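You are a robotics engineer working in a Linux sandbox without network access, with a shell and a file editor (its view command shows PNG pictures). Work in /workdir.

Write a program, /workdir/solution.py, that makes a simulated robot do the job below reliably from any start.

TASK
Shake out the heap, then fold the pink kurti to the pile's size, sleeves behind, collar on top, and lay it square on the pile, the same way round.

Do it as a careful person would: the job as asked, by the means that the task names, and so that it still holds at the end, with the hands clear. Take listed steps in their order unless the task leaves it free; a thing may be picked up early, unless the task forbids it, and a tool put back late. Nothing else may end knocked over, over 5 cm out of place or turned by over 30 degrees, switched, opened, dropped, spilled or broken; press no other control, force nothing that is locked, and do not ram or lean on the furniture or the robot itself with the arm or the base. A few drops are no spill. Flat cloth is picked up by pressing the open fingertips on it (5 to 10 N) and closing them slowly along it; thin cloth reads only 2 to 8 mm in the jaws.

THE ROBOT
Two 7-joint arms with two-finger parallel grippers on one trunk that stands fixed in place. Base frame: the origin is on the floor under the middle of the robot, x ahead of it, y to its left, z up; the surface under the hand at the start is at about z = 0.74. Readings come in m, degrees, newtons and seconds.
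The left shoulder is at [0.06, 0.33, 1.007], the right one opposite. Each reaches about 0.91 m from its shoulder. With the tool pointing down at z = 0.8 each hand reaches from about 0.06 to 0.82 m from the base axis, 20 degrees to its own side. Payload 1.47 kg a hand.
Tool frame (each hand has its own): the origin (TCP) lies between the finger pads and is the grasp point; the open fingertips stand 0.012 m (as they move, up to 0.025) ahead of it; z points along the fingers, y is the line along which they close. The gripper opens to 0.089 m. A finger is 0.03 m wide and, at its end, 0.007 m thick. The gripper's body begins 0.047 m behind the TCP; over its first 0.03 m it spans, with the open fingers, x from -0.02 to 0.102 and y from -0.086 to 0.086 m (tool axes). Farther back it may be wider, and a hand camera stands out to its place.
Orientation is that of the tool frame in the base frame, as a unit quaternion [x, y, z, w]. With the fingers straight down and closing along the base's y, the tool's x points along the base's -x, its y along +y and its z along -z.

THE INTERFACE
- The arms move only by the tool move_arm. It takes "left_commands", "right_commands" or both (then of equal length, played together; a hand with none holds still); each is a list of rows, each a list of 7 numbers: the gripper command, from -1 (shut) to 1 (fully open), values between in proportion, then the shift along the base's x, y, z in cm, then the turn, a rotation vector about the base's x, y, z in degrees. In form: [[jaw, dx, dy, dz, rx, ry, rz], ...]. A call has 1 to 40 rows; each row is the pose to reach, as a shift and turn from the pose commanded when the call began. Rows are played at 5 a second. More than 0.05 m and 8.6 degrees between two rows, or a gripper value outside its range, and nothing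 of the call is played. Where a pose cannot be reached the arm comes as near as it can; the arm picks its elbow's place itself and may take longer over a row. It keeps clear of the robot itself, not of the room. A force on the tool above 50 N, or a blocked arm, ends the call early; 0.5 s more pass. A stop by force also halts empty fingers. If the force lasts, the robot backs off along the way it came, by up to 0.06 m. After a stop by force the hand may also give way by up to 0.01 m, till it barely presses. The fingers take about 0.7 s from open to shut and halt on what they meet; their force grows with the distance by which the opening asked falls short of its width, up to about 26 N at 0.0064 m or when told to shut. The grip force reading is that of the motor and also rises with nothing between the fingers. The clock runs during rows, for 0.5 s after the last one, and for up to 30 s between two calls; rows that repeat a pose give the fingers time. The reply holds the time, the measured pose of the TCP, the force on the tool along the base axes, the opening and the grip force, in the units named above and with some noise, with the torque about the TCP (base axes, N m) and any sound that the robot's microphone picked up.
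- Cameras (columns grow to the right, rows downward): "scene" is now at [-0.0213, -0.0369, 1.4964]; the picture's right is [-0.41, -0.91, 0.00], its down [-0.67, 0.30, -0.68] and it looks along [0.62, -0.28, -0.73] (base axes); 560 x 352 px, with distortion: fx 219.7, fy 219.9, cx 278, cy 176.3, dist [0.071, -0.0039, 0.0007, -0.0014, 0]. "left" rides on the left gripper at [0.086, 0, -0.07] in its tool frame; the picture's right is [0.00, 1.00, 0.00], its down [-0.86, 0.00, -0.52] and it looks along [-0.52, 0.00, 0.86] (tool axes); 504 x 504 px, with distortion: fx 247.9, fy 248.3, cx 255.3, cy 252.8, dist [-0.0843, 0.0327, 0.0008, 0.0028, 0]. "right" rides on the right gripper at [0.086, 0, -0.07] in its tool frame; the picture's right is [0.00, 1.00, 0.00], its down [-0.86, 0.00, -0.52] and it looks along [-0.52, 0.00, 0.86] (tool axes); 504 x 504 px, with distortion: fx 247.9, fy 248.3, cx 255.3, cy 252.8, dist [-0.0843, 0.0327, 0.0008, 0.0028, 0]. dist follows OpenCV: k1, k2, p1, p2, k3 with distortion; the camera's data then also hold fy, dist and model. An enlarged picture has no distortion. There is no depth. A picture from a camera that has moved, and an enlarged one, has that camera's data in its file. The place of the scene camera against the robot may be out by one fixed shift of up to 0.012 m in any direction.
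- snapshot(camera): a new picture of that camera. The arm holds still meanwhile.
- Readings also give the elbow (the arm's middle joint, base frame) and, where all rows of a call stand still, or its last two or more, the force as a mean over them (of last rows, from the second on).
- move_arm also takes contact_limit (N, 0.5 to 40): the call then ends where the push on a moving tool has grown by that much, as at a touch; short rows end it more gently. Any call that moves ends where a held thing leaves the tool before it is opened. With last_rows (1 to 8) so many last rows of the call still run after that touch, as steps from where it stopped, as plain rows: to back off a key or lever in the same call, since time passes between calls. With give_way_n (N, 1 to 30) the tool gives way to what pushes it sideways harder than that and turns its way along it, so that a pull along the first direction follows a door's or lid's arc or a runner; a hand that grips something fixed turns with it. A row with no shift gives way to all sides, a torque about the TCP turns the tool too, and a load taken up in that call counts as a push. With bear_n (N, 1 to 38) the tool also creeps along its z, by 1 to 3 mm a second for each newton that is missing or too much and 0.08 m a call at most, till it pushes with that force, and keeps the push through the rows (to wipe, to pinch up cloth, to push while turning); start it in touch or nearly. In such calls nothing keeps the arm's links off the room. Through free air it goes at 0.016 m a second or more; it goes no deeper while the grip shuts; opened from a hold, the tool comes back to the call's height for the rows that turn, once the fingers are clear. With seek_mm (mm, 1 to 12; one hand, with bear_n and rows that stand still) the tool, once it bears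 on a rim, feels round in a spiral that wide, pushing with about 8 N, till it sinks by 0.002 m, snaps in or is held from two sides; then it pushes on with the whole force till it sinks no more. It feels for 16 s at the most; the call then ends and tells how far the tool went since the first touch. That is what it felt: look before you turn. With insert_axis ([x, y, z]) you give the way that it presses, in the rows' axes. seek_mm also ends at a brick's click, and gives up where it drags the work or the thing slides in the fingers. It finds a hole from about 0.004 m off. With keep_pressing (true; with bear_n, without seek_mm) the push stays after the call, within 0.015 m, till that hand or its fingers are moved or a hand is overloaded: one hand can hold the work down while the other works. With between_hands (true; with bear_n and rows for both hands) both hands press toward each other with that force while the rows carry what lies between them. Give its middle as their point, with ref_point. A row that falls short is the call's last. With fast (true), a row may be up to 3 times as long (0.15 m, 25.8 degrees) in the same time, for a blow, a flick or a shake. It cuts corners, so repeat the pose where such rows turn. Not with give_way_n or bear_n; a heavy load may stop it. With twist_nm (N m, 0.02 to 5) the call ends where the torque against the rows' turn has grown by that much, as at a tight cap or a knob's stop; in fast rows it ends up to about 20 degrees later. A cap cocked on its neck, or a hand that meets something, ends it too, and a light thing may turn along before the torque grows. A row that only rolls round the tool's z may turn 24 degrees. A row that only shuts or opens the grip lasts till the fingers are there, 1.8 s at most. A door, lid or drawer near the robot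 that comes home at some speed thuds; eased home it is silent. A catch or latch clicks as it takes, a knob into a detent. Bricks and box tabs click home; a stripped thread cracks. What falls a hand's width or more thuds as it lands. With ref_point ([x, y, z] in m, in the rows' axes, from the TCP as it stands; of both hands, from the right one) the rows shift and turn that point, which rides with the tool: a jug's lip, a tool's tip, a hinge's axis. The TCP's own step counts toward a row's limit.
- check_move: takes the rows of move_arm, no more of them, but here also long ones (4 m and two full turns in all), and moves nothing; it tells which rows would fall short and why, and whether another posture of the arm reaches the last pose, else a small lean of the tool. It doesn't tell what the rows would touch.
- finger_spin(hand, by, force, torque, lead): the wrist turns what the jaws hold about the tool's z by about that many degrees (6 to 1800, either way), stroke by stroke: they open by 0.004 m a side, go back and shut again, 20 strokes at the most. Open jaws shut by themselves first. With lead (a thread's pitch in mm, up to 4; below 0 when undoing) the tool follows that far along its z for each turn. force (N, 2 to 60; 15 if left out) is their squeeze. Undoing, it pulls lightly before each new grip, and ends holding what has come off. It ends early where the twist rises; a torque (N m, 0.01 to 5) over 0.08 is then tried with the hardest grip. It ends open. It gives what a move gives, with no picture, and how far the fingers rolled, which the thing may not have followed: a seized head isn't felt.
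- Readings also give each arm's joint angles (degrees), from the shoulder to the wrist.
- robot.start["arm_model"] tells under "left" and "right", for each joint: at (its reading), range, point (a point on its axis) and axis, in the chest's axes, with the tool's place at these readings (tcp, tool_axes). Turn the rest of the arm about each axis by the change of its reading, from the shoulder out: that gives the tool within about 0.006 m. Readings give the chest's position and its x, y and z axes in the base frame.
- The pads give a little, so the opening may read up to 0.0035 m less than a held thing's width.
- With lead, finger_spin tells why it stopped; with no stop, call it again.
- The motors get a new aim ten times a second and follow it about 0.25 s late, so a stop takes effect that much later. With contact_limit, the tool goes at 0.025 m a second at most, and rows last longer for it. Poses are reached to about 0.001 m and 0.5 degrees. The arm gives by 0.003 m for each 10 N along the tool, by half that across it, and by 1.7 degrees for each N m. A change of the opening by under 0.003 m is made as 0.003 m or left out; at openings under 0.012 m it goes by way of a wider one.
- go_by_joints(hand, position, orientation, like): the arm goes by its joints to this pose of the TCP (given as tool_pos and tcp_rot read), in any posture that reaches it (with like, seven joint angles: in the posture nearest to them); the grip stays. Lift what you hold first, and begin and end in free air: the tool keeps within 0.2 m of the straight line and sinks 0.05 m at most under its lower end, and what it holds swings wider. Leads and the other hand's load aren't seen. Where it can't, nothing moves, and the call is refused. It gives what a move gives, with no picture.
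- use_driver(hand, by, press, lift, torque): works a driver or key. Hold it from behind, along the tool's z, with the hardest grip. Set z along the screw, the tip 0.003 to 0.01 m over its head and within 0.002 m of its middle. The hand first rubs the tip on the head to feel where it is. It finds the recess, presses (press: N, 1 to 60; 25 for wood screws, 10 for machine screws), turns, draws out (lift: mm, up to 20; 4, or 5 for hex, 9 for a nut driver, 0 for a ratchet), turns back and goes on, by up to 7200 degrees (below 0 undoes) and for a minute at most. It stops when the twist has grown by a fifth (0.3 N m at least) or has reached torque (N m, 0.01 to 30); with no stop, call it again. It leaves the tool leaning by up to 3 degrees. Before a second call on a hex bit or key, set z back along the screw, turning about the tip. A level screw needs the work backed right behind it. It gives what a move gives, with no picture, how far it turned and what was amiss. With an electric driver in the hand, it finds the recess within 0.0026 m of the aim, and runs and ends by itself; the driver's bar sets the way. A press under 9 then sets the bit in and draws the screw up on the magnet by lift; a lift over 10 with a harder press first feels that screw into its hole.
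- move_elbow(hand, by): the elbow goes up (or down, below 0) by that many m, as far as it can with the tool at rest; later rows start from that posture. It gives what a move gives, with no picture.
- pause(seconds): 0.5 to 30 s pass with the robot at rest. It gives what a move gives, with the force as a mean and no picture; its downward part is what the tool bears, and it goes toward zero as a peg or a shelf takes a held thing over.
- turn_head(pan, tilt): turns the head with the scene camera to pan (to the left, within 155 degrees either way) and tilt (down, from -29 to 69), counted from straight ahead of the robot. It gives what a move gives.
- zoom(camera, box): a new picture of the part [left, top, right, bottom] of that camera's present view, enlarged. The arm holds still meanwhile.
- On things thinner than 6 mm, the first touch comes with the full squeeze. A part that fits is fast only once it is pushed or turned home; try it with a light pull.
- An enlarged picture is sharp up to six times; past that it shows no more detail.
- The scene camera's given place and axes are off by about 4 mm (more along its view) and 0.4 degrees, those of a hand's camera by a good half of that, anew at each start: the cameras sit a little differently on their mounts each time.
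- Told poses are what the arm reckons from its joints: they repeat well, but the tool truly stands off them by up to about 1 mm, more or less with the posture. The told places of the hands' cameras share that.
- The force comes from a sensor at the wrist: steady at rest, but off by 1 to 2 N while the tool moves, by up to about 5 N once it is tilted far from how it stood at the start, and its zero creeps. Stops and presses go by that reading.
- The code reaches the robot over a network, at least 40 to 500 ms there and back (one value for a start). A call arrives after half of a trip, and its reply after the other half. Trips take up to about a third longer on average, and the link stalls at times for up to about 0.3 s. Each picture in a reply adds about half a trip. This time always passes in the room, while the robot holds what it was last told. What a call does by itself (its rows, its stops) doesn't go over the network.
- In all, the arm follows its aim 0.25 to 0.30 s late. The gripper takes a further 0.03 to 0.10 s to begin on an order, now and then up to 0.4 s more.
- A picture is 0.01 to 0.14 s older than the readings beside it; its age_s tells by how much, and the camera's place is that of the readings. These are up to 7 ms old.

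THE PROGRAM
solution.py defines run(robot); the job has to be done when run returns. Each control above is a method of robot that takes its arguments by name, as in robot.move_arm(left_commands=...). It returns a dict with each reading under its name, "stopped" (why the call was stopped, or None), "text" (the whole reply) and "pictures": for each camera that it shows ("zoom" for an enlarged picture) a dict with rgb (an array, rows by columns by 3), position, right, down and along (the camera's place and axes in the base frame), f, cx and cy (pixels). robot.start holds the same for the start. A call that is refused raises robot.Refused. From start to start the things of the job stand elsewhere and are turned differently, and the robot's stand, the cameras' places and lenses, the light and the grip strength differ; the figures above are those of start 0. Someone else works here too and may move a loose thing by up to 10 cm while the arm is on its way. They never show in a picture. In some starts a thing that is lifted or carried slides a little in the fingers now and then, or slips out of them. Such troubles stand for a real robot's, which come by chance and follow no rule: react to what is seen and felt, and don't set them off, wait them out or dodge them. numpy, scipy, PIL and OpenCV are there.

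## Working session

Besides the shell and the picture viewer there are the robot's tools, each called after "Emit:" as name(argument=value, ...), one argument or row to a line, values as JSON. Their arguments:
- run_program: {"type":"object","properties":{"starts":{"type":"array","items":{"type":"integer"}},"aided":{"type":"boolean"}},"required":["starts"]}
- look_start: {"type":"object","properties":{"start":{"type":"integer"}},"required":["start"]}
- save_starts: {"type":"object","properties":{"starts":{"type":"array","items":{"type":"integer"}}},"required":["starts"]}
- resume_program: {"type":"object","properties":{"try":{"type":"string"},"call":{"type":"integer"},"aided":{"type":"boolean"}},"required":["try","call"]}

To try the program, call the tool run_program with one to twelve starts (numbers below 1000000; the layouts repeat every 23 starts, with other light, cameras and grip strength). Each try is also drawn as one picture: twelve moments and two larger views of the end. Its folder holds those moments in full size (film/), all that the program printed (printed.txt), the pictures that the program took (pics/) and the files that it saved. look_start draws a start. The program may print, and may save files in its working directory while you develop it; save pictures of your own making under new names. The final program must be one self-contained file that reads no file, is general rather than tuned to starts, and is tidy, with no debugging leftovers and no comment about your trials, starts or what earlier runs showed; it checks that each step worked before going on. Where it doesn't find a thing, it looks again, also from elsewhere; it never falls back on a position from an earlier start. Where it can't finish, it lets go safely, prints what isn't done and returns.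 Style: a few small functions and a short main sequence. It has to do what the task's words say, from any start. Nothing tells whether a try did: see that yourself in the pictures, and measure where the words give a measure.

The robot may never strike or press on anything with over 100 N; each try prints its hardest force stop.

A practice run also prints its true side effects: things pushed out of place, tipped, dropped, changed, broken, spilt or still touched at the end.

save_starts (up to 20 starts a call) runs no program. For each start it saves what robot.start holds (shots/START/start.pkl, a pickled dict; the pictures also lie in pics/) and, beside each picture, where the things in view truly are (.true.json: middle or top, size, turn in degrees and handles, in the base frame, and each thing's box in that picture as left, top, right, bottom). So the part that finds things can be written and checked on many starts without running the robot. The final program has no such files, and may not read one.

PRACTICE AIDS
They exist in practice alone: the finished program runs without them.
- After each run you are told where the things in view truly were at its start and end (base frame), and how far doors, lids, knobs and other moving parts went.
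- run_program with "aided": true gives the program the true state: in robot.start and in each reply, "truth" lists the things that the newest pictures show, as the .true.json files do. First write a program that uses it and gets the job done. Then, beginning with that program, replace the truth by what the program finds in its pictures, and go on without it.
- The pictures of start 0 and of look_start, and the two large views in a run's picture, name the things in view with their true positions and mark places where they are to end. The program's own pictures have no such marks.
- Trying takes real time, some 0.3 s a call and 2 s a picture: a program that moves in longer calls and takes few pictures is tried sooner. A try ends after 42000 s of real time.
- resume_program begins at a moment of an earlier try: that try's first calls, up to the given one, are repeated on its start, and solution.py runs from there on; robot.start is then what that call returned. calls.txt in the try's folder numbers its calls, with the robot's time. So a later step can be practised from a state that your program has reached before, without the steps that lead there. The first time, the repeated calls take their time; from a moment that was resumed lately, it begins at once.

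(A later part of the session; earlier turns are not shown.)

```bash
cd /workdir; cat solution.py | sed -n 1,460p
```

```text
"""Shake out the pink kurti, fold it to the size of the pile and lay it on the pile."""
from contextlib import suppress
from types import SimpleNamespace

import cv2
import numpy as np
from scipy import ndimage
from scipy.spatial import cKDTree
from scipy.spatial.transform import Rotation

HANDS = ("left", "right")
SIDE = {"left": 1, "right": -1}
OTHER = {"left": "right", "right": "left"}
SHOULDER = {"left": np.array([0.06, 0.33, 1.007]), "right": np.array([0.06, -0.33, 1.007])}
TABLE = 0.74
ATTEMPTS = 15
LAST_RESTACK = 1200  # seconds; after this a kurti that lies on the pile is left there
LAST_LAY = 2400  # seconds; after this the kurti is not laid out again

# Top views cover the table with square cells: rows run along x, columns along y.
CELL = 0.002
CORNER = np.array([0.14, -0.52])
CELLS = CORNER + CELL * np.stack(np.mgrid[:430, :690], -1)

# Half of the kurti's pattern, as (down from the neck, out from the middle), and its edges' names.
HALF = np.array([(0.012, 0), (0.009, 0.03), (0, 0.053), (0.038, 0.133), (0.104, 0.249),
                 (0.19, 0.2), (0.179, 0.159), (0.424, 0.158), (0.424, 0)])
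EDGES = ("neck", "neck", "shoulder", "sleeve", "sleeve", "sleeve", "side", "hem")
LENGTH = HALF[-1, 0]


class Mishap(Exception):
    """A step did not work."""


def heading(vector):
    return np.degrees(np.arctan2(vector[1], vector[0]))


def towards(angle):
    return np.array([np.cos(np.radians(angle)), np.sin(np.radians(angle))])


def turned(angle):
    """Rows: the direction of the angle, and the direction to the left of it."""
    return np.array([towards(angle), towards(angle + 90)])


def frame(origin, angle, **more):
    """Axes on the table: `place` turns their coordinates into the robot's, `own` turns them back."""
    return SimpleNamespace(origin=origin, angle=wrap(angle), **more,
                           place=lambda points: origin + np.asarray(points) @ turned(angle),
                           own=lambda points: (points - origin) @ turned(angle).T)


def wrap(angle, period=360):
    return (angle + period / 2) % period - period / 2


def norm(vector):
    return np.linalg.norm(vector, axis=-1)


# ---------------------------------------------------------------- seeing

def top_view(picture, height):
    """A hand camera's picture on a level plane: which cells are seen, and their colours."""
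    axes = np.array([picture[k] for k in ("right", "down", "along")])
    rays = (np.dstack([CELLS, np.full(CELLS.shape[:2], height)]) - picture["position"]) @ axes.T
    x, y = np.clip(np.moveaxis(rays[..., :2] / np.maximum(rays[..., 2:], 1e-3), -1, 0), -2, 2)
    k1, k2, p1, p2, k3 = picture["dist"]
    r2 = x * x + y * y
    bulge = 1 + k1 * r2 + k2 * r2 ** 2 + k3 * r2 ** 3
    col = picture["cx"] + picture["f"] * (x * bulge + 2 * p1 * x * y + p2 * (r2 + 2 * x * x))
    row = picture["cy"] + picture["fy"] * (y * bulge + 2 * p2 * x * y + p1 * (r2 + 2 * y * y))
    image = np.asarray(picture["rgb"], np.float32)
    above_fingers = 0.57 * image.shape[0]
    seen = (r2 < 3) & (col > 1) & (col < image.shape[1] - 2) & (row > 1) & (row < above_fingers)
    rgb = cv2.remap(image, col.astype(np.float32), row.astype(np.float32), cv2.INTER_LINEAR)
    rgb = cv2.GaussianBlur(rgb, (0, 0), 0.6) + 4
    darkest = rgb[seen].min(1)
    rgb /= np.median(rgb[seen][darkest > 0.7 * np.percentile(darkest, 90)], axis=0)
    red, blue = np.log(rgb[..., 0] / rgb[..., 1]), np.log(rgb[..., 2] / rgb[..., 1])
    pink = seen & (red > 0.72) & (blue > 0.1)
    pink = seen & (red > 0.42) & (blue > 0) & grow(ndimage.binary_opening(pink), 0.004)
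    return SimpleNamespace(seen=seen, pink=pink, yellow=seen & (red > -0.05) & (blue < -0.45),
                           warm=seen & (red > 0.1) & (blue < -0.1) & (rgb[..., 0] > 0.45))


def grow(mask, by):
    return cv2.distanceTransform((~mask).astype(np.uint8), cv2.DIST_L2, 5) <= by / CELL


def biggest(mask):
    labels, count = ndimage.label(mask)
    return labels == 1 + np.argmax(np.bincount(labels.ravel())[1:]) if count else mask


def area(mask):
    return mask.sum() * CELL ** 2


def sample(image, points):
    cells = (np.asarray(points) - CORNER) / CELL
    return ndimage.map_coordinates(image.astype(np.float32), np.moveaxis(cells, -1, 0), order=1)


def find_cloth(view):
    """The kurti in a top view: its cells, its outline with outward normals, its embroidery."""
    pile = biggest(view.yellow)
    pile = grow(pile, 0.008) if area(pile) > 0.003 else np.zeros_like(pile)
    stitches = view.warm & ~pile & grow(view.pink, 0.008)
    mask = biggest(view.pink | stitches)
    if area(mask & view.pink) < 0.002:
        return None
    mask = ndimage.binary_fill_holes(mask)
    soft = cv2.GaussianBlur(mask.astype(np.float32), (0, 0), 2)
    contours = cv2.findContours(mask.astype(np.uint8), cv2.RETR_EXTERNAL, cv2.CHAIN_APPROX_NONE)[0]
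    outline = CORNER + CELL * max(contours, key=len)[::2, 0, ::-1]
    normals = -np.stack([sample(slope, outline) for slope in np.gradient(soft)], -1)
    normals /= norm(normals)[:, None] + 1e-9
    in_view = sample(view.seen, outline + 0.006 * normals) > 0.9
    return SimpleNamespace(mask=mask, cells=CELLS[mask], middle=CELLS[mask].mean(0),
                           outline=outline[in_view], normals=normals[in_view], whole=in_view.all(),
                           stitches=CELLS[stitches & ~view.pink & (soft > 0.9)])


def corners(cloth, radius=0.026):
    """Where the outline comes to a point: the tip, the way into the cloth, and how blunt it is."""
    tree = cKDTree(cloth.cells)
    near = tree.query_ball_point(cloth.outline, radius)
    blunt = np.array([len(cells) for cells in near]) * CELL ** 2 / (np.pi * radius ** 2)
    found = []
    for i in np.argsort(blunt):
        tip = cloth.outline[i]
        if (blunt[i] < 0.42 or not found) and all(norm(tip - c.tip) > 0.04 for c in found):
            inward = cloth.cells[near[i]].mean(0) - tip
            found.append(SimpleNamespace(tip=tip, inward=inward / norm(inward), blunt=blunt[i]))
    return found


def draw_pattern():
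    """Points along the pattern's edges, with their outward normals and their edges' names."""
    points, normals, names = [], [], []
    for a, b, name in zip(HALF, HALF[1:], EDGES):
        count = int(norm(b - a) / 0.005)
        for side in (1, -1):
            points += [(a + (b - a) * (k + 0.5) / count) * (1, side) for k in range(count)]
            normals += [towards(heading(b - a) + 90) * (1, side)] * count
            names += [name] * count
    shape = np.vstack([HALF, HALF[-2:0:-1] * (1, -1)]).astype(np.float32)
    grid = np.mgrid[0:LENGTH:0.008, -0.248:0.25:0.008].reshape(2, -1).T
    inside = grid[[cv2.pointPolygonTest(shape, tuple(p), True) > 0.006 for p in grid]]
    return SimpleNamespace(points=np.array(points), normals=np.array(normals),
                           names=np.array(names), inside=inside)


PATTERN = draw_pattern()


def rough_fits(cloth, weights, angles, keep=16):
    """Places (neck, angle) of the pattern for which much of the outline votes."""
    found = []
    for angle in angles:
        axes = turned(angle)
        i, j = np.nonzero((PATTERN.normals @ axes @ cloth.normals.T > 0.94) & (weights > 0)[:, None])
        necks = cloth.outline[j] - PATTERN.points[i] @ axes - cloth.middle
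        votes = np.histogram2d(*necks.T, bins=120, range=[(-0.48, 0.48)] * 2, weights=weights[i])[0]
        votes = ndimage.gaussian_filter(votes, 0.9)
        peaks = np.argwhere((votes == ndimage.maximum_filter(votes, 7)) & (votes > 0.6 * votes.max()))
        found += [(votes[tuple(p)], cloth.middle - 0.476 + 0.008 * p, angle) for p in peaks]
    kept = []
    for _, neck, angle in sorted(found, key=lambda f: -f[0]):
        if len(kept) < keep and all(norm(neck - n) > 0.06 or abs(wrap(angle - a)) > 20 for n, a in kept):
            kept.append((neck, angle))
    return kept


def refine_fit(cloth, weights, neck, angle):
    """Slide the pattern on to the outline. Tells also how well each of its points lies there."""
    tree = cKDTree(np.hstack([cloth.outline, 0.018 * cloth.normals]))
    for reach in (0.02, 0.016, 0.013, 0.011, 0.01, 0.01, 0.01, 0.01):
        arms, normals = PATTERN.points @ turned(angle), PATTERN.normals @ turned(angle)
        apart, nearest = tree.query(np.hstack([neck + arms, 0.018 * normals]))
        met = np.exp(-0.5 * (apart / reach) ** 2)
        rows = np.c_[normals, arms[:, 0] * normals[:, 1] - arms[:, 1] * normals[:, 0]]
        gaps = ((cloth.outline[nearest] - neck - arms) * normals).sum(1)
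        weighted = rows.T * met * weights
        step = np.linalg.solve(weighted @ rows + np.diag([0.5, 0.5, 0.01]), weighted @ gaps)
        neck, angle = neck + step[:2], angle + np.degrees(step[2])
    return frame(neck, angle, met=met)


def fit_pattern(cloth, end):
    """The best place of the pattern's collar end or hem end on a cloth that may be partly folded.
    The hem is looked for only on the far side, where both hands reach it."""
    down = PATTERN.points[:, 0]
    if end == "collar":
        weights = np.select([down < 0.04, down < 0.192, down < 0.3], [2.0, 1.0, 0.5], 0.15)
        inside = PATTERN.inside[(PATTERN.inside[:, 0] < 0.2) & (abs(PATTERN.inside[:, 1]) < 0.13)]
    else:
        weights = np.select([down > 0.42, down > 0.28, down > 0.192], [1.0, 1.0, 0.5], 0.0)
        inside = PATTERN.inside[PATTERN.inside[:, 0] > 0.28]
    angles = range(0, 360, 8) if end == "collar" else range(-40, 33, 8)
    fits = [refine_fit(cloth, weights, *rough) for rough in rough_fits(cloth, weights, angles)]
    for fit in fits:
        stitches = fit.own(cloth.stitches)
        on_chest = (abs(stitches[:, 0] - 0.155) < 0.1) & (abs(stitches[:, 1]) < 0.075)
        fit.face_up = on_chest.sum() > 30
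        fit.filled = sample(cloth.mask, fit.place(inside)).mean()
        fit.score = fit.met @ weights / weights.sum() - (1 - fit.filled)
        if end == "collar":
            fit.score += 0.3 * (on_chest.sum() - (~on_chest).sum()) / max(len(stitches), 400)
    return max(fits, key=lambda fit: fit.score)


def flat_fit(cloth):
    """The pattern's place if the kurti lies flat and face down with its collar near, else None."""
    rough = fit_pattern(cloth, "collar")
    fit = refine_fit(cloth, np.where(PATTERN.names == "sleeve", 0.1, 1.0), rough.origin, rough.angle)
    body = PATTERN.inside[abs(PATTERN.inside[:, 1]) < 0.15]
    edges = [fit.met[PATTERN.names == name].mean() for name in ("neck", "shoulder", "side", "hem")]
    out = fit.own(cloth.cells)[:, 1]
    flat = (sample(cloth.mask, fit.place(body)).mean() > 0.96 and min(edges) > 0.55
            and min(-out.min(), out.max()) > 0.176)
    return fit if flat and not rough.face_up and abs(fit.angle) < 30 else None


def extent(points):
    """Rows: the least and the greatest coordinates, leaving out a few stray points."""
    return np.percentile(points, [0.03, 99.97], axis=0)


def measure_pile(pictures):
    """The pile's top garment from two pictures: its level, middle, collar's heading and size."""
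    views = [top_view(picture, TABLE) for picture in pictures]
    masks = [ndimage.binary_fill_holes(biggest(view.yellow)) for view in views]
    if any(area(mask) < 0.02 or (grow(mask, 0.004) & ~view.seen).any() for mask, view in zip(masks, views)):
        return None
    eyes = [np.array(picture["position"]) for picture in pictures]
    rays = [np.append(CELLS[mask].mean(0), TABLE) - eye for mask, eye in zip(masks, eyes)]
    share = np.linalg.lstsq(np.c_[rays[0], -rays[1]], eyes[1] - eyes[0], rcond=None)[0]
    cells = np.vstack([eye[:2] + s * (CELLS[mask] - eye[:2]) for mask, eye, s in zip(masks, eyes, share)])
    size = lambda angle: np.ptp(extent(cells @ turned(angle).T), axis=0)
    angle = max(min(range(90), key=lambda a: size(a).prod()) + np.array([0, 90]), key=lambda a: size(a)[0])
    middle = extent(cells @ turned(angle).T).mean(0) @ turned(angle)
    along = (cells - middle) @ towards(angle)
    rim = size(angle)[0] / 2 - 0.012
    if (along > rim).sum() > (along < -rim).sum():  # the collar end has a notch and sloping corners
        angle += 180
    length, width = size(angle) + (0.01, 0.008)  # with the rounded edges, which lie in shadow
    return frame(middle, angle, level=(eyes[0] + share[0] * rays[0])[2], length=length, width=width)


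def chest_frame(cloth, fit):
    """Axes that start at the collar end and run down the middle of the chest, once its sides are folded."""
    cells = fit.own(cloth.cells)
    top = np.percentile(cells[:, 0], 0.3)
    downs = np.arange(0.05, 0.19, 0.01)
    middles = [extent(cells[abs(cells[:, 0] - top - down) < 0.005])[:, 1].mean() for down in downs]
    slope, aside = np.polyfit(downs, middles, 1)
    return frame(fit.place((top, aside)), fit.angle + np.degrees(slope))


# ---------------------------------------------------------------- moving
# A pose is an array: the fingertips' middle (3), the heading of the hand's camera side (1),
# the fingers' lean toward x and y in degrees (2), and the gap between the fingers (1).

def pose(spot, z, camera=0.0, lean=(0.0, 0.0), gap=0.0):
    return np.array([*spot, z, camera, *lean, gap], float)


def tool_turn(p):
    return (Rotation.from_rotvec([p[5], -p[4], 0], degrees=True)
            * Rotation.from_euler("xz", [180, p[3]], degrees=True))


def tips_ahead(gap):
    """How far the fingertips stand ahead of the tool's centre point; they swing on an arc."""
    return np.sqrt(0.055 ** 2 - (gap / 2 - 0.009) ** 2) - 0.03


def tool_centre(p):
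    return p[:3] - tool_turn(p).apply([0, 0, tips_ahead(p[6])])


def overreach(hand, p):
    """1 where the wrist would be too far out or at the shelf, -1 where too near, else 0."""
    fingers = tool_turn(p).apply([0, 0, 1.0])
    wrist = p[:3] - 0.27 * fingers
    out = wrist - SHOULDER[hand]
    span = np.hypot(out @ fingers, norm(np.cross(out, fingers)) - 0.076)
    at_shelf = wrist[0] > np.interp(wrist[2], [1.14, 1.26], [0.8, 0.55])
    return 1 if span > 0.615 or at_shelf else -1 if span < 0.16 else 0


def within_reach(hand, p):
    """The same pose, leant away from or toward the shoulder as the arm needs, by 75 degrees at most."""
    p = p.copy()
    for _ in range(40):
        wrong = overreach(hand, p)
        if not wrong or norm(p[4:6]) > 73:
            break
        p[4:6] += 2 * wrong * towards(heading(p[:3] - SHOULDER[hand]))
    return p


class Arms:
    """Moves both arms through poses and keeps the latest readings."""

    def __init__(self, robot):
        self.robot = robot
        self.poses = {hand: pose((0, 0), 0, -90, gap=0.089) for hand in HANDS}
        self.take(robot.start)

    def take(self, reply):
        """Go on from where a reply finds the hands."""
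        self.reading = reply
        for hand, old in self.poses.items():
            turn = Rotation.from_quat(reply[hand + "_tcp_rot"])
            fingers = turn.apply([0, 0, 1.0])
            lean = np.degrees(np.arccos(np.clip(-fingers[2], -1, 1))) * towards(heading(fingers))
            upright = Rotation.from_rotvec([-lean[1], lean[0], 0], degrees=True) * turn
            camera = old[3] + wrap(heading(upright.apply([1.0, 0, 0])) - old[3])
            tips = np.array(reply[hand + "_tool_pos"]) + fingers * tips_ahead(old[6])
            self.poses[hand] = pose(tips[:2], tips[2], camera, lean, old[6])

    def here(self, hand, by=(0, 0, 0), gap=None):
        p = self.poses[hand].copy()
        p[:3] += by
        p[6] = p[6] if gap is None else gap
        return p

    def rows_to(self, start, goals, step, turn, rows):
        """Poses for each hand, in step with each other, from the start to the goals."""
        shares = np.linspace(0, 1, 17)
        ways = {h: np.array([p] + [within_reach(h, p + s * (goals.get(h, p) - p)) for s in shares[1:]])
                for h, p in start.items()}
        efforts = [np.maximum(norm(d[:, :3]) / step, (norm(d[:, 3:6]) + 0.1 * norm(d[:, 4:6])) / turn)
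                   for d in (np.diff(way, axis=0) for way in ways.values())]
        effort = np.r_[0, np.cumsum(np.max(efforts, axis=0) + 1e-3)]
        marks = np.linspace(0, effort[-1], max(rows, int(effort[-1]) + 1) + 1)[1:]
        return {h: list(np.array([np.interp(marks, effort, part) for part in way.T]).T)
                for h, way in ways.items()}

    def go(self, *legs, step=0.04, rows=1, **options):
        """Move through legs, each a dict of poses by hand, at most `step` metres to a row."""
        fast = step > 0.045
        paths = {hand: [self.poses[hand]] for hand in HANDS if any(hand in leg for leg in legs)}
        for leg in legs:
            ends = {hand: path[-1] for hand, path in paths.items()}
            for hand, more in self.rows_to(ends, leg, step, 22 if fast else 7.5, rows).items():
                paths[hand] += more
        for first in range(1, max(map(len, paths.values())), 40):
            self.play({h: path[first:first + 40] for h, path in paths.items()}, fast=fast, **options)

    def play(self, paths, **options):
        for hand, path in paths.items():
            now = self.poses[hand]
            options[hand + "_commands"] = [
                [2 * p[6] / 0.089 - 1, *100 * (tool_centre(p) - tool_centre(now)),
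                 *(tool_turn(p) * tool_turn(now).inv()).as_rotvec(degrees=True)] for p in path]
        reply = self.robot.move_arm(**options)
        self.poses.update({hand: path[-1] for hand, path in paths.items()})
        self.take(reply)
        astray = any(norm(self.poses[hand][:3] - path[-1][:3]) > 0.025 for hand, path in paths.items())
        feeling = "bear_n" in options or "contact_limit" in options
        if (reply["stopped"] or astray) and not feeling:
            raise Mishap(reply["stopped"] or "an arm fell short")

    def go_by_joints(self, hand, p, like):
        goal = dict(hand=hand, position=list(tool_centre(p)), orientation=list(tool_turn(p).as_quat()),
                    like=like)
        try:
            reply = self.robot.go_by_joints(**goal)
        except self.robot.Refused:  # no way from here: try from the goal itself
            self.go({hand: p}, step=0.1)
            reply = self.robot.go_by_joints(**goal)
        self.poses[hand][3] = p[3]
        self.take(reply)

    def holds(self, hand):
        return self.poses[hand][6] < 0.012 and self.reading[hand + "_opening"] > 0.0008

    def picture(self, hand):
        reply = self.robot.snapshot(camera=hand)
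        return reply["pictures"][hand]

    def look(self, hand, height=TABLE + 0.004):
        return top_view(self.picture(hand), height)


# ---------------------------------------------------------------- looking round

WORK = np.array([0.46, 0.32])  # the middle of the free part of the table
REST = {"left": pose((0.3, 0.66), 0.98, 20, gap=0.089), "right": pose((0.45, -0.02), 1.0, 0, gap=0.089)}
ELBOW_UP = {"left": [0, -32, 0, 105, 0, 94, 0], "right": [0, -3, 40, 115, 2, 68, 37]}
OFF_WALL_AT_HEAP = [35, 35, -45, 112, 0, 45, -90]  # postures that keep the right forearm off the wall
OFF_WALL_AT_PILE = [-45, -10, 80, 115, 2, 68, 37]
FAST = 0.12


def viewpoint(spot, z=1.22):
    """The pose that puts a hand's camera straight above a spot."""
    return pose(np.asarray(spot) - (0.07, 0), z, 0, (12, 0), 0.089)


def is_raised(arms, hand):
    return arms.poses[hand][2] > 1.4


def settle(arms, hand, p):
    """Bring a free hand to a pose, with the elbow up."""
    if not is_raised(arms, hand):
        arms.go({hand: p}, step=FAST)
    if abs(np.subtract(arms.reading[hand + "_joint angles"], ELBOW_UP[hand])[:3]).max() > 25:
        arms.go_by_joints(hand, p, ELBOW_UP[hand])


def raise_right_arm(arms):
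    """Leave the whole table to the left arm."""
    if not is_raised(arms, "right"):
        settle(arms, "right", REST["right"])
        arms.go_by_joints("right", pose((0.364, -0.33), 1.51, 0, (50, 0), 0.089), [0, -25, 0, 60, 0, 95, 0])


def survey(arms):
    """The kurti, if it lies on the free part of the table."""
    settle(arms, "left", viewpoint(WORK))
    cloth = find_cloth(arms.look("left"))
    if cloth and not cloth.whole and cloth.middle[1] > 0.1:
        arms.go({"left": viewpoint(np.clip(cloth.middle, (0.36, 0.2), (0.56, 0.45)))}, step=FAST)
        cloth = find_cloth(arms.look("left"))
    return cloth if cloth and cloth.middle[1] > 0.1 else None


def search(arms):
    """The kurti, wherever it lies."""
    glimpses = []
    for view in (pose((0.4, -0.24), 1.05, 0, (40, 0), 0.089), viewpoint((0.44, -0.14), 1.2)):
        arms.go({"left": REST["left"], "right": view}, step=FAST)
        cloth = find_cloth(arms.look("right"))
        if cloth and cloth.whole and cloth.middle[1] < 0.1:
            return cloth
        glimpses.append(cloth)
    settle(arms, "right", REST["right"])
    glimpses = [cloth for cloth in glimpses + [survey(arms)] if cloth]
    if not glimpses:
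        raise Mishap("the kurti is not to be seen")
    return max(glimpses, key=lambda cloth: len(cloth.cells))


def find_pile(arms):
    """The pile, as the left hand's camera sees it from two places."""
    raise_right_arm(arms)
    for x, z in ((0.41, 1.15), (0.5, 1.2), (0.34, 1.2)):
        pictures = []
        for y in (-0.18, 0.06):
            arms.go({"left": viewpoint((x, y), z)}, step=FAST)
            pictures.append(arms.picture("left"))
```

```bash
cd /workdir; cat solution.py | sed -n 460,903p
```

```text
            pictures.append(arms.picture("left"))
        pile = measure_pile(pictures)
        if pile and abs(pile.angle) < 60:
            settle(arms, "left", viewpoint(WORK))
            return pile
    raise Mishap("no pile is to be seen with its collar away from the robot")


# ---------------------------------------------------------------- handling cloth

def grip_pose(hand, spot, closing, z=TABLE, gap=0.05):
    """A pose with both fingertips level, closing as nearly along `closing` as the arm's reach allows."""
    outward = heading(spot - SHOULDER[hand][:2])
    options = []
    for off in range(-90, 91, 10):
        camera = outward + wrap(closing + 90 + off - outward, 180)
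        for lean in range(-20, 50, 4):
            p = pose(spot, z, camera, lean * towards(camera), gap)
            if not overreach(hand, p) and not overreach(hand, p + [0, 0, 0.06, 0, 0, 0, 0]):
                options.append((abs(off) + 2 * abs(lean), p))
    if not options:
        raise Mishap("the cloth is out of reach")
    return min(options, key=lambda option: option[0])[1]


def raised(poses, by):
    return {hand: p + [0, 0, by, 0, 0, 0, 0] for hand, p in poses.items()}


def check_hold(arms, hands):
    if not all(arms.holds(hand) for hand in hands):
        raise Mishap("the cloth is not in the fingers")


def pinch(arms, grips):
    """Press the open fingertips on the cloth and close them along it."""
    arms.go(raised(grips, 0.12), raised(grips, 0.08), step=FAST)
    arms.go(raised(grips, 0.007), contact_limit=6)
    still = {hand: arms.here(hand) for hand in grips}
    arms.go(still, {hand: arms.here(hand, gap=0) for hand in grips}, rows=3, bear_n=7)
    check_hold(arms, grips)


def pinch_corner(arms, hand, corner):
    pinch(arms, {hand: grip_pose(hand, corner.tip + 0.022 * corner.inward, heading(corner.inward) + 90)})


def pinch_pair(arms, spots, closings):
    pairs = sorted(zip(spots, closings), key=lambda pair: -pair[0][1])
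    pinch(arms, {hand: grip_pose(hand, *pair) for hand, pair in zip(HANDS, pairs)})


def let_go(arms, hands, gap=0.05):
    check_hold(arms, hands)
    opened = {hand: arms.here(hand, gap=gap) for hand in hands}
    arms.go(opened, opened, raised(opened, 0.08))


def shake(arms, hands):
    still = {hand: arms.here(hand) for hand in hands}
    up = {hand: arms.here(hand, (-0.02, 0, 0.09)) for hand in hands}
    arms.go(*[up, still] * 3, step=0.14)
    check_hold(arms, hands)


def part_hands(arms):
    ways = {"left": (0.04, 0.14, 0.1), "right": (0.1, 0.02, 0.08)}
    arms.go({hand: arms.here(hand, way) for hand, way in ways.items()}, step=FAST)


def go_to_rest(arms, hand):
    """Bring a free hand to rest; by its joints if the straight way fails."""
    try:
        settle(arms, hand, REST[hand])
    except Mishap:
        arms.go_by_joints(hand, REST[hand], ELBOW_UP[hand])


def recover(arms):
    """After a mishap: lift the hands and open them, but for one that still holds. Tells which."""
    holder = next((hand for hand in HANDS if arms.holds(hand)), None)
    opened = {hand: arms.here(hand, gap=0 if hand == holder else 0.05) for hand in HANDS}
    lifted = {hand: pose(p[:2], max(p[2], 0.9), p[3], p[4:6], p[6]) for hand, p in opened.items()}
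    arms.go(opened, opened, lifted)
    if norm(arms.poses["left"][:3] - arms.poses["right"][:3]) < 0.22:
        part_hands(arms)
    if holder != "left":
        go_to_rest(arms, "left")
    if not holder:
        go_to_rest(arms, "right")
    return holder


def put_down(arms):
    """Lower what is still held, and let go of it."""
    low = {hand: pose(p[:2], TABLE + 0.08, p[3]) for hand, p in arms.poses.items() if arms.holds(hand)}
    if low:
        with suppress(arms.robot.Refused):
            arms.go(low, contact_limit=10)
        let_go(arms, low)


# ---------------------------------------------------------------- shaking out

def pick_up(arms, cloth):
    """Take the kurti by its middle with the left hand, or where that does not reach, by the near
    corner that sticks out most with the right one. Tells the hand."""
    inmost = CELLS.reshape(-1, 2)[np.argmax(ndimage.distance_transform_edt(cloth.mask))]
    if norm(inmost - SHOULDER["left"][:2]) < 0.68:
        raise_right_arm(arms)
        pinch(arms, {"left": grip_pose("left", inmost, 90)})
        return "left"
    corner = max(corners(cloth),
                 key=lambda c: (c.tip[0] < cloth.middle[0], norm(c.tip - cloth.middle) - 0.2 * c.blunt))
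    spot = corner.tip + np.random.uniform(0.03, 0.038) * corner.inward
    grip = pose(np.maximum(spot, (0, -0.44)), TABLE, 90, (0, -15), 0.05)
    arms.go({"left": REST["left"], "right": pose((0.45, -0.2), 0.98, 90, gap=0.05)}, step=FAST)
    arms.go_by_joints("right", grip + [0, 0, 0.12, 0, 0, 0, 0], OFF_WALL_AT_HEAP)
    pinch(arms, {"right": grip})
    return "right"


def hang_and_trail(arms, hand):
    """Shake the cloth hanging from one hand, then trail it across the table."""
    far, near = np.array([(0.4, 0.44), (0.42, 0.05)] if hand == "right" else [(0.42, 0.19), (0.36, 0.6)])
    start = arms.here(hand)
    high = np.clip(start[:2], (0.44, -0.25), (0.5, 0.3 if hand == "right" else 0.5))
    camera = 50 if hand == "right" else 0
    arms.go({hand: pose((start[:2] + high) / 2, max(start[2], 0.98), start[3], start[4:6])},
            {hand: pose(high, 1.27, camera)}, step=0.1)
    free = OTHER[hand]
    aside = {} if is_raised(arms, free) else {free: REST[free]}
    arms.go({hand: pose(far, 1.23, camera), **aside}, step=0.1)
    if free == "right":
        settle(arms, free, REST[free])
    shake(arms, [hand])
    arms.go({hand: pose(far, 1.19, camera)}, {hand: pose(near + (far - near) / 4, 0.86, camera / 2)},
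            {hand: pose(near, 0.82, camera / 2)}, step=0.06)
    check_hold(arms, [hand])


def take_far_corner(arms, hand):
    """Shake the cloth in one hand, and pinch the corner that hung lowest with the other.
    While the cloth stays bunched up, the first hand takes that corner itself and shakes again."""
    free = OTHER[hand]
    for _ in range(4):
        hang_and_trail(arms, hand)
        arms.go({free: viewpoint(WORK + (-0.04, 0.1 if free == "left" else -0.2), 1.15)}, step=FAST)
        cloth = find_cloth(arms.look(free))
        if not cloth:
            raise Mishap("the kurti is not to be seen")
        held = arms.poses[hand][:2]
        corner = max(corners(cloth), key=lambda c: norm(c.tip - held))
        if norm(corner.tip - held) > 0.2 and norm(corner.tip - SHOULDER[free][:2]) < 0.78:
            pinch_corner(arms, free, corner)
            return
        let_go(arms, [hand])
        pinch_corner(arms, hand, corner)
    raise Mishap("the kurti does not fall open")


def both(arms, middle, z, line, width):
    """Poses of two hands that hold an edge level; `line` is its heading from right to left."""
    turn = wrap(line - heading(arms.poses["left"][:2] - arms.poses["right"][:2]))
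    return {hand: pose(middle + SIDE[hand] * width / 2 * towards(line), z,
                       np.clip(arms.poses[hand][3] + turn, -95, 130)) for hand in HANDS}


def lay_out(arms, drop, end, trail, stretch=False):
    """Lift the edge that both hands hold, shake it, and lay it down at `end`
    with the `drop` of cloth that hangs from it toward the heading `trail`."""
    line = 90 + wrap(trail, 180)
    apart = lambda: norm(arms.poses["left"][:3] - arms.poses["right"][:3]) - 0.015
    aloft = lambda width: both(arms, np.array([0.42, end[1]]), TABLE + drop + 0.05, line, width)
    width = apart()
    arms.go(raised({hand: arms.here(hand) for hand in HANDS}, 0.08), aloft(width), step=0.09)
    if stretch:
        arms.go(aloft(0.5), contact_limit=2.5)
        width = apart()
        arms.go(aloft(width))
    check_hold(arms, HANDS)
    shake(arms, HANDS)
    at = lambda back, height: both(arms, end + back * towards(trail), TABLE + height, line, width)
    back, touch = (drop + 0.02, drop - 0.01) if stretch else (drop + 0.04, drop + 0.02)
    arms.go(*[at(back, drop + 0.05)] * 5, at(back, touch), at(0.06, 0.025), at(0, 0.01), step=0.06)
    let_go(arms, HANDS)


def lay_by_corners(arms, hand, any_spot=True):
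    """Lay the cloth out by two far corners. From any spot, the hands first change over to a corner."""
    if any_spot:
        take_far_corner(arms, hand)
        let_go(arms, [hand])
        arms.go({hand: REST[hand]}, step=FAST)
        hand = OTHER[hand]
    take_far_corner(arms, hand)
    lay_out(arms, 0.33, np.array([0.31, 0.355]), -6, stretch=True)


def lay_by_tips(arms, tips):
    if norm(tips[0].tip - tips[1].tip) < 0.2:
        raise Mishap("no two corners lie far enough apart")
    pinch_pair(arms, [c.tip + 0.018 * c.inward for c in tips], [heading(c.inward) + 90 for c in tips])
    lay_out(arms, 0.33, np.array([0.31, 0.355]), -6, stretch=True)


def lay_by_hem(arms, cloth, fit):
    nearest = [np.argmin(norm(cloth.outline - fit.place((LENGTH + 0.01, side * 0.132)))) for side in (1, -1)]
    pinch_pair(arms, cloth.outline[nearest] - 0.012 * cloth.normals[nearest], [fit.angle + 90] * 2)
    lay_out(arms, 0.41, np.array([0.68, 0.31]), 174)


def lay_again(arms, cloth, history):
    """Lay the kurti out by the end that lies well, which smooths the other end. Tells how it did."""
    hem, collar, tips = fit_pattern(cloth, "hem"), fit_pattern(cloth, "collar"), corners(cloth)
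    cuffs = [min(tips, key=lambda c: norm(c.tip - collar.place((0.147, side * 0.225)))) for side in (1, -1)]
    wrong_way_round = collar.score > 0.55 and collar.face_up == (abs(collar.angle) < 90)
    if not wrong_way_round:
        if hem.score > 0.74 and history[-3:] != ["hem"] * 3:
            lay_by_hem(arms, cloth, hem)
            return "hem"
        if collar.score > 0.45 and history[-1] not in ("cuffs", "mishap"):
            lay_by_tips(arms, cuffs)
            return "cuffs"
        if history[-1] == "corners":  # laid by a diagonal, it is a triangle with a third corner for its apex
            apex = max(tips, key=lambda c: c.tip @ towards(-6))
            lay_by_tips(arms, [apex, max(tips, key=lambda c: norm(c.tip - apex.tip))])
            return "apex"
    corner = min(cuffs if collar.score > 0.55 else tips, key=lambda c: c.tip[1])  # will lie on the left
    raise_right_arm(arms)
    pinch_corner(arms, "left", corner)
    lay_by_corners(arms, "left", any_spot=collar.score < 0.55)
    return "corners"


def shake_out(arms, history):
    """Shake the kurti and lay it out, again and again, until it lies flat and face down.
    After two mishaps in a row it is put down and picked up anew, like the heap."""
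    if history[-2:] == ["mishap"] * 2:
        history.append("heap")
        put_down(arms)
    holder = recover(arms) if "mishap" in history else None
    while arms.reading["t"] < LAST_LAY:
        cloth = None
        if history[-1] != "heap" and not holder:
            settle(arms, "right", REST["right"])
            cloth = survey(arms)
        fit = cloth and flat_fit(cloth)
        if fit:
            return fit
        if cloth:
            history.append(lay_again(arms, cloth, history))
        else:
            holder = holder or pick_up(arms, search(arms))
            lay_by_corners(arms, holder, any_spot=holder == "left" or "corners" in history)
            holder = None
            history.append("corners")
    raise Mishap("the kurti does not lie flat")


# ---------------------------------------------------------------- folding and stacking

def see_kurti(arms):
    cloth = survey(arms)
    if not cloth:
        raise Mishap("the kurti is not to be seen")
    return cloth


def fold_over(arms, spot, goal, height, gap, scoop=0):
    """Pinch an edge of the cloth and carry it over to the goal in an arc. Looks at the result."""
    way = goal - spot
    grip = grip_pose("left", spot, heading(way), gap=gap)
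    grip[4:6] += scoop * towards(heading(way))
    pinch(arms, {"left": grip})
    at = lambda share, rise: {"left": pose(spot + share * way, TABLE + height + rise * norm(way), grip[3])}
    arms.go(at(0.15, 0.25), at(0.5, 0.42), step=0.03)
    arms.go(at(0.85, 0.25), at(1, 0), step=0.03)
    let_go(arms, ["left"], 0.03)
    return see_kurti(arms)


def fold_sleeve(arms, cloth, fit, side, crease):
    """Fold one side over by its sleeve; once more if that still sticks out."""
    for _ in range(2):
        cells = fit.own(cloth.cells) * (1, side)
        chest = cells[cells[:, 0] < cells[:, 0].min() + 0.24]
        if chest[:, 1].max() < crease + 0.013:
            break
        spot = chest[chest[:, 1] > chest[:, 1].max() - 0.03].mean(0)
        goal = spot - (0, max(2 * (spot[1] - crease), 0.04))
        cloth = fold_over(arms, fit.place(spot * (1, side)), fit.place(goal * (1, side)), 0.012, 0.03)
    return cloth


def fold_corner(arms, cloth, fit, side, crease):
    """Bring one corner of the hem nearly to the middle, which straightens the crease of that side."""
    for limit in (crease - 0.005, crease + 0.015):
        cells = fit.own(cloth.cells) * (1, side)
        hem = cells[cells[:, 0] > cells[:, 0].max() - 0.1]
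        if hem[:, 1].max() < limit:
            break
        spot = hem[np.argmax(hem.sum(1))] - (0.018, 0.016)
        goal = np.array([max(spot[0], LENGTH - 0.034), 0.014])
        cloth = fold_over(arms, fit.place(spot * (1, side)), fit.place(goal * (1, side)), 0.008, 0.04)
    return cloth


def fold_sides(arms, fit, pile):
    """Fold both sides with their sleeves on to the back, to a strip as wide as the pile."""
    cloth = see_kurti(arms)
    for side in (-1, 1):
        cloth = fold_sleeve(arms, cloth, fit, side, pile.width / 2 + 0.005)
        cloth = fold_corner(arms, cloth, fit, side, pile.width / 2 + 0.005)
    check_shape(fit.own(cloth.cells), (LENGTH + 0.01, pile.width - 0.005), 0.025)
    return cloth, chest_frame(cloth, fit)


def fold_hem(arms, cloth, chest, pile):
    """Fold the hem up on to the back, to a packet as long as the pile."""
    cells = chest.own(cloth.cells)
    across = extent(cells[cells[:, 0] > cells[:, 0].max() - 0.055])[:, 1].mean()
    spot = cells[abs(cells[:, 1] - across) < 0.015, 0].max() - 0.03
    goal = 2 * (pile.length - 0.005) - spot
    fold_over(arms, chest.place((spot, across)), chest.place((goal, 0)), 0.016, 0.05, scoop=6)


def check_shape(cells, size, slack, fill=0.78):
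    """The cells have to fill a rectangle of that size."""
    found = np.ptp(extent(cells), axis=0)
    if abs(found - size).max() > slack or len(cells) * CELL ** 2 < fill * found.prod():
        raise Mishap("the fold is not square or not of the pile's size")


def bulge(cells):
    """How far anything sticks out of the sides or the fold of the packet on the pile."""
    out = []
    for axis, sign in ((1, 1), (1, -1), (0, -1)):
        bands = ((cells[:, 1 - axis] - cells[:, 1 - axis].min()) / 0.008).astype(int)
        edge = ndimage.maximum(sign * cells[:, axis], bands, np.unique(bands))
        out.append(np.max(edge) - np.median(edge))
    return max(out)


def side_by_side(middle, angle, z, gap=0.0, apart=0.12, tilt=0):
    """Poses of two hands close together, closing along `angle`, their cameras outward."""
    left = towards(angle + 90)
    return {hand: pose(middle + SIDE[hand] * apart / 2 * left, z, min(angle + 90 * SIDE[hand], 100),
                       -(3 * SIDE[hand] + tilt) * left, gap) for hand in HANDS}


def lift_packet(arms, chest, pile):
    """Lift the packet by all layers of its fold. Tells how far from its middle the hands hold it."""
    cloth = see_kurti(arms)
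    check_shape(chest.own(cloth.cells), (pile.length - 0.005, pile.width - 0.005), 0.022)
    chest = chest_frame(cloth, chest)
    cells = chest.own(cloth.cells)
    fold = np.mean([cells[abs(cells[:, 1] - across) < 0.02, 0].max() for across in (-0.06, 0.06)])
    at = lambda down, up, *more: side_by_side(chest.place((down, -0.004)), chest.angle, TABLE + up, *more)
    settle(arms, "right", REST["right"])
    arms.go_by_joints("right", REST["right"], OFF_WALL_AT_PILE)
    arms.go(at(fold, 0.2, 0.05, 0.3), step=FAST)
    held = fold - 0.015
    pinch(arms, at(held, 0.005, 0.05))
    if min(arms.reading[hand + "_opening"] for hand in HANDS) < 0.005:  # not all layers yet
        let_go(arms, HANDS)
        held -= 0.008
        pinch(arms, at(held, 0.005, 0.05))
    arms.go(at(fold - 0.033, 0.08), at(0.06, 0.24), at(0.12, 0.32), step=0.045)
    check_hold(arms, HANDS)
    return held - fold / 2


def stack(arms, chest, pile):
    """Lay the packet on the pile collar first, which turns it face up, and brush its fold down."""
    end = 0.015 - lift_packet(arms, chest, pile)
    at = lambda along, up, gap=0: side_by_side(pile.place((along, 0.003)), pile.angle, pile.level + up,
                                               gap, tilt=5)
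    arms.go(at(0.13, 0.28), step=0.045)
    arms.go(*[at(0.13, 0.28)] * 3, at(0.13, 0.21), at(-0.02, 0.06), at(end, 0.04), step=0.03)
    check_hold(arms, HANDS)
    arms.go(*[at(end, 0.04, 0.05)] * 2, at(end - 0.045, 0.04, 0.05), at(end - 0.045, 0.12, 0.05), step=0.02)
    part_hands(arms)


def pat(arms, pile):
    """Press the packet flat along its fold and over the sleeves."""
    raise_right_arm(arms)
    for along in (-0.095, -0.06, 0.03):
        for across in (-0.022, 0.022):
            above = {"left": pose(pile.place((along, across)), pile.level + 0.065, pile.angle, gap=0.089)}
            arms.go(raised(above, 0.02), above, step=FAST)
            arms.go(raised(above, -0.07), contact_limit=8)
            arms.go(above)


def check_stack(arms, pile):
    """The kurti has to cover the pile edge to edge, with its embroidered front up and in the middle."""
    arms.go({"left": viewpoint(pile.origin, 1.17)}, step=FAST)
    view = arms.look("left", pile.level + 0.02)
    mask = ndimage.binary_fill_holes(biggest(view.pink))
    stitches = view.warm & ndimage.binary_erosion(mask, iterations=3)
    if area(mask) < 0.02 or stitches.sum() < 30:
        raise Mishap("the kurti is not face up on the pile")
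    cells = pile.own(CELLS[mask])
    overhang = extent(cells) * [[-1], [1]] - np.array([pile.length, pile.width]) / 2
    aside = pile.own(CELLS[stitches])[:, 1].mean() - extent(cells)[:, 1].mean()
    check_shape(cells, (pile.length, pile.width), 0.02, fill=0.86)
    if (overhang.max() > 0.015 or overhang.min() < -0.02 or bulge(cells) > 0.012 or abs(aside) > 0.018
            or area(view.yellow & ~grow(mask, 0.024)) > 0.0004):
        raise Mishap("the kurti is not square on the pile")


# ---------------------------------------------------------------- the job

def do_job(arms, history):
    fit = shake_out(arms, history)
    pile = find_pile(arms)
    cloth, chest = fold_sides(arms, fit, pile)
    fold_hem(arms, cloth, chest, pile)
    pile = find_pile(arms)
    stack(arms, chest, pile)
    history.append("stacked")
    pat(arms, pile)
    check_stack(arms, pile)


def run(robot):
    arms = Arms(robot)
    history = ["heap"]  # how the kurti has been laid so far, and the mishaps between
    for _ in range(ATTEMPTS):
        try:
            do_job(arms, history)
            print("Done: the kurti lies folded on the pile.")
            return
        except (Mishap, robot.Refused) as trouble:
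            print(f"At {arms.reading['t']:.0f} s: {trouble}")
            if arms.reading["t"] > (LAST_RESTACK if history[-1] == "stacked" else LAST_LAY):
                break
            history.append("mishap")
    with suppress(Mishap, robot.Refused):
        put_down(arms)
        recover(arms)
    print("Not done: the kurti is not folded neatly on the pile.")
```

```bash
cd /workdir; ls runs | tail -30; ls runs/028_start203 | head; grep -n "" runs/028_start203/calls.txt | sed -n 400,440p | cut -c1-330; cat runs/028_start203/printed.txt | cut -c1-300
```

```text
026_start118
026_start119
026_start120
026_start121
026_start122
026_start130
027_start144
027_start145
027_start146
027_start147
027_start148
027_start149
027_start150
027_start151
027_start152
027_start153
027_start154
027_start155
028_start202
028_start203
028_start204
028_start205
028_start206
028_start207
028_start208
028_start209
028_start210
028_start211
028_start212
028_start213
calls.txt
film
film.png
pics
printed.txt
solution.py
400:400 906.2 s move_arm
401:401 906.3 s snapshot
402:402 908.8 s move_arm
403:403 909.0 s snapshot
404:404 910.2 s move_arm
405:405 910.4 s snapshot
406:406 912.6 s move_arm
407:407 914.2 s move_arm
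408:408 914.3 s snapshot
409:409 917.0 s go_by_joints
410:410 918.3 s go_by_joints
411:411 920.7 s move_arm
412:412 922.7 s move_arm
413:413 927.0 s move_arm
414:414 929.9 s move_arm
415:415 933.5 s move_arm
416:416 937.4 s move_arm
417:417 941.7 s move_arm
418:418 944.5 s move_arm
419:419 946.8 s move_arm
420:420 949.3 s move_arm
421:421 950.5 s move_arm
422:422 952.3 s move_arm
423:423 954.1 s move_arm
424:424 956.2 s go_by_joints
425:425 957.8 s move_arm
426:426 959.4 s move_arm
427:427 960.9 s move_arm
428:428 961.0 s snapshot
429:429 962.8 s move_arm
430:430 964.8 s move_arm
431:431 966.5 s move_arm
432:432 968.2 s go_by_joints
433:433 969.4 s move_arm
434:434 971.4 s move_arm
435:435 971.5 s snapshot
436:436 972.7 s move_arm
437:437 972.8 s snapshot
438:438 974.9 s move_arm
439:439 976.6 s go_by_joints
440:440 979.7 s move_arm
At 27 s: stopped in row 6 (right hand): the held thing left the tool; the commanded pose is now the measured one
At 330 s: the kurti is not square on the pile
At 944 s: stopped in row 7 (right hand): the arm was blocked (forearm on something outside); the commanded pose is now the measured one
At 947 s: stopped in row 5 (right hand): the arm was blocked; the commanded pose is now the measured one
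At 949 s: stopped in row 4 (right hand): the arm was blocked (forearm on something outside); the commanded pose is now the measured one
At 963 s: stopped in row 4 (right hand): the arm was blocked; the commanded pose is now the measured one
At 1267 s: the kurti is not square on the pile
Not done: the kurti is not folded neatly on the pile.
```

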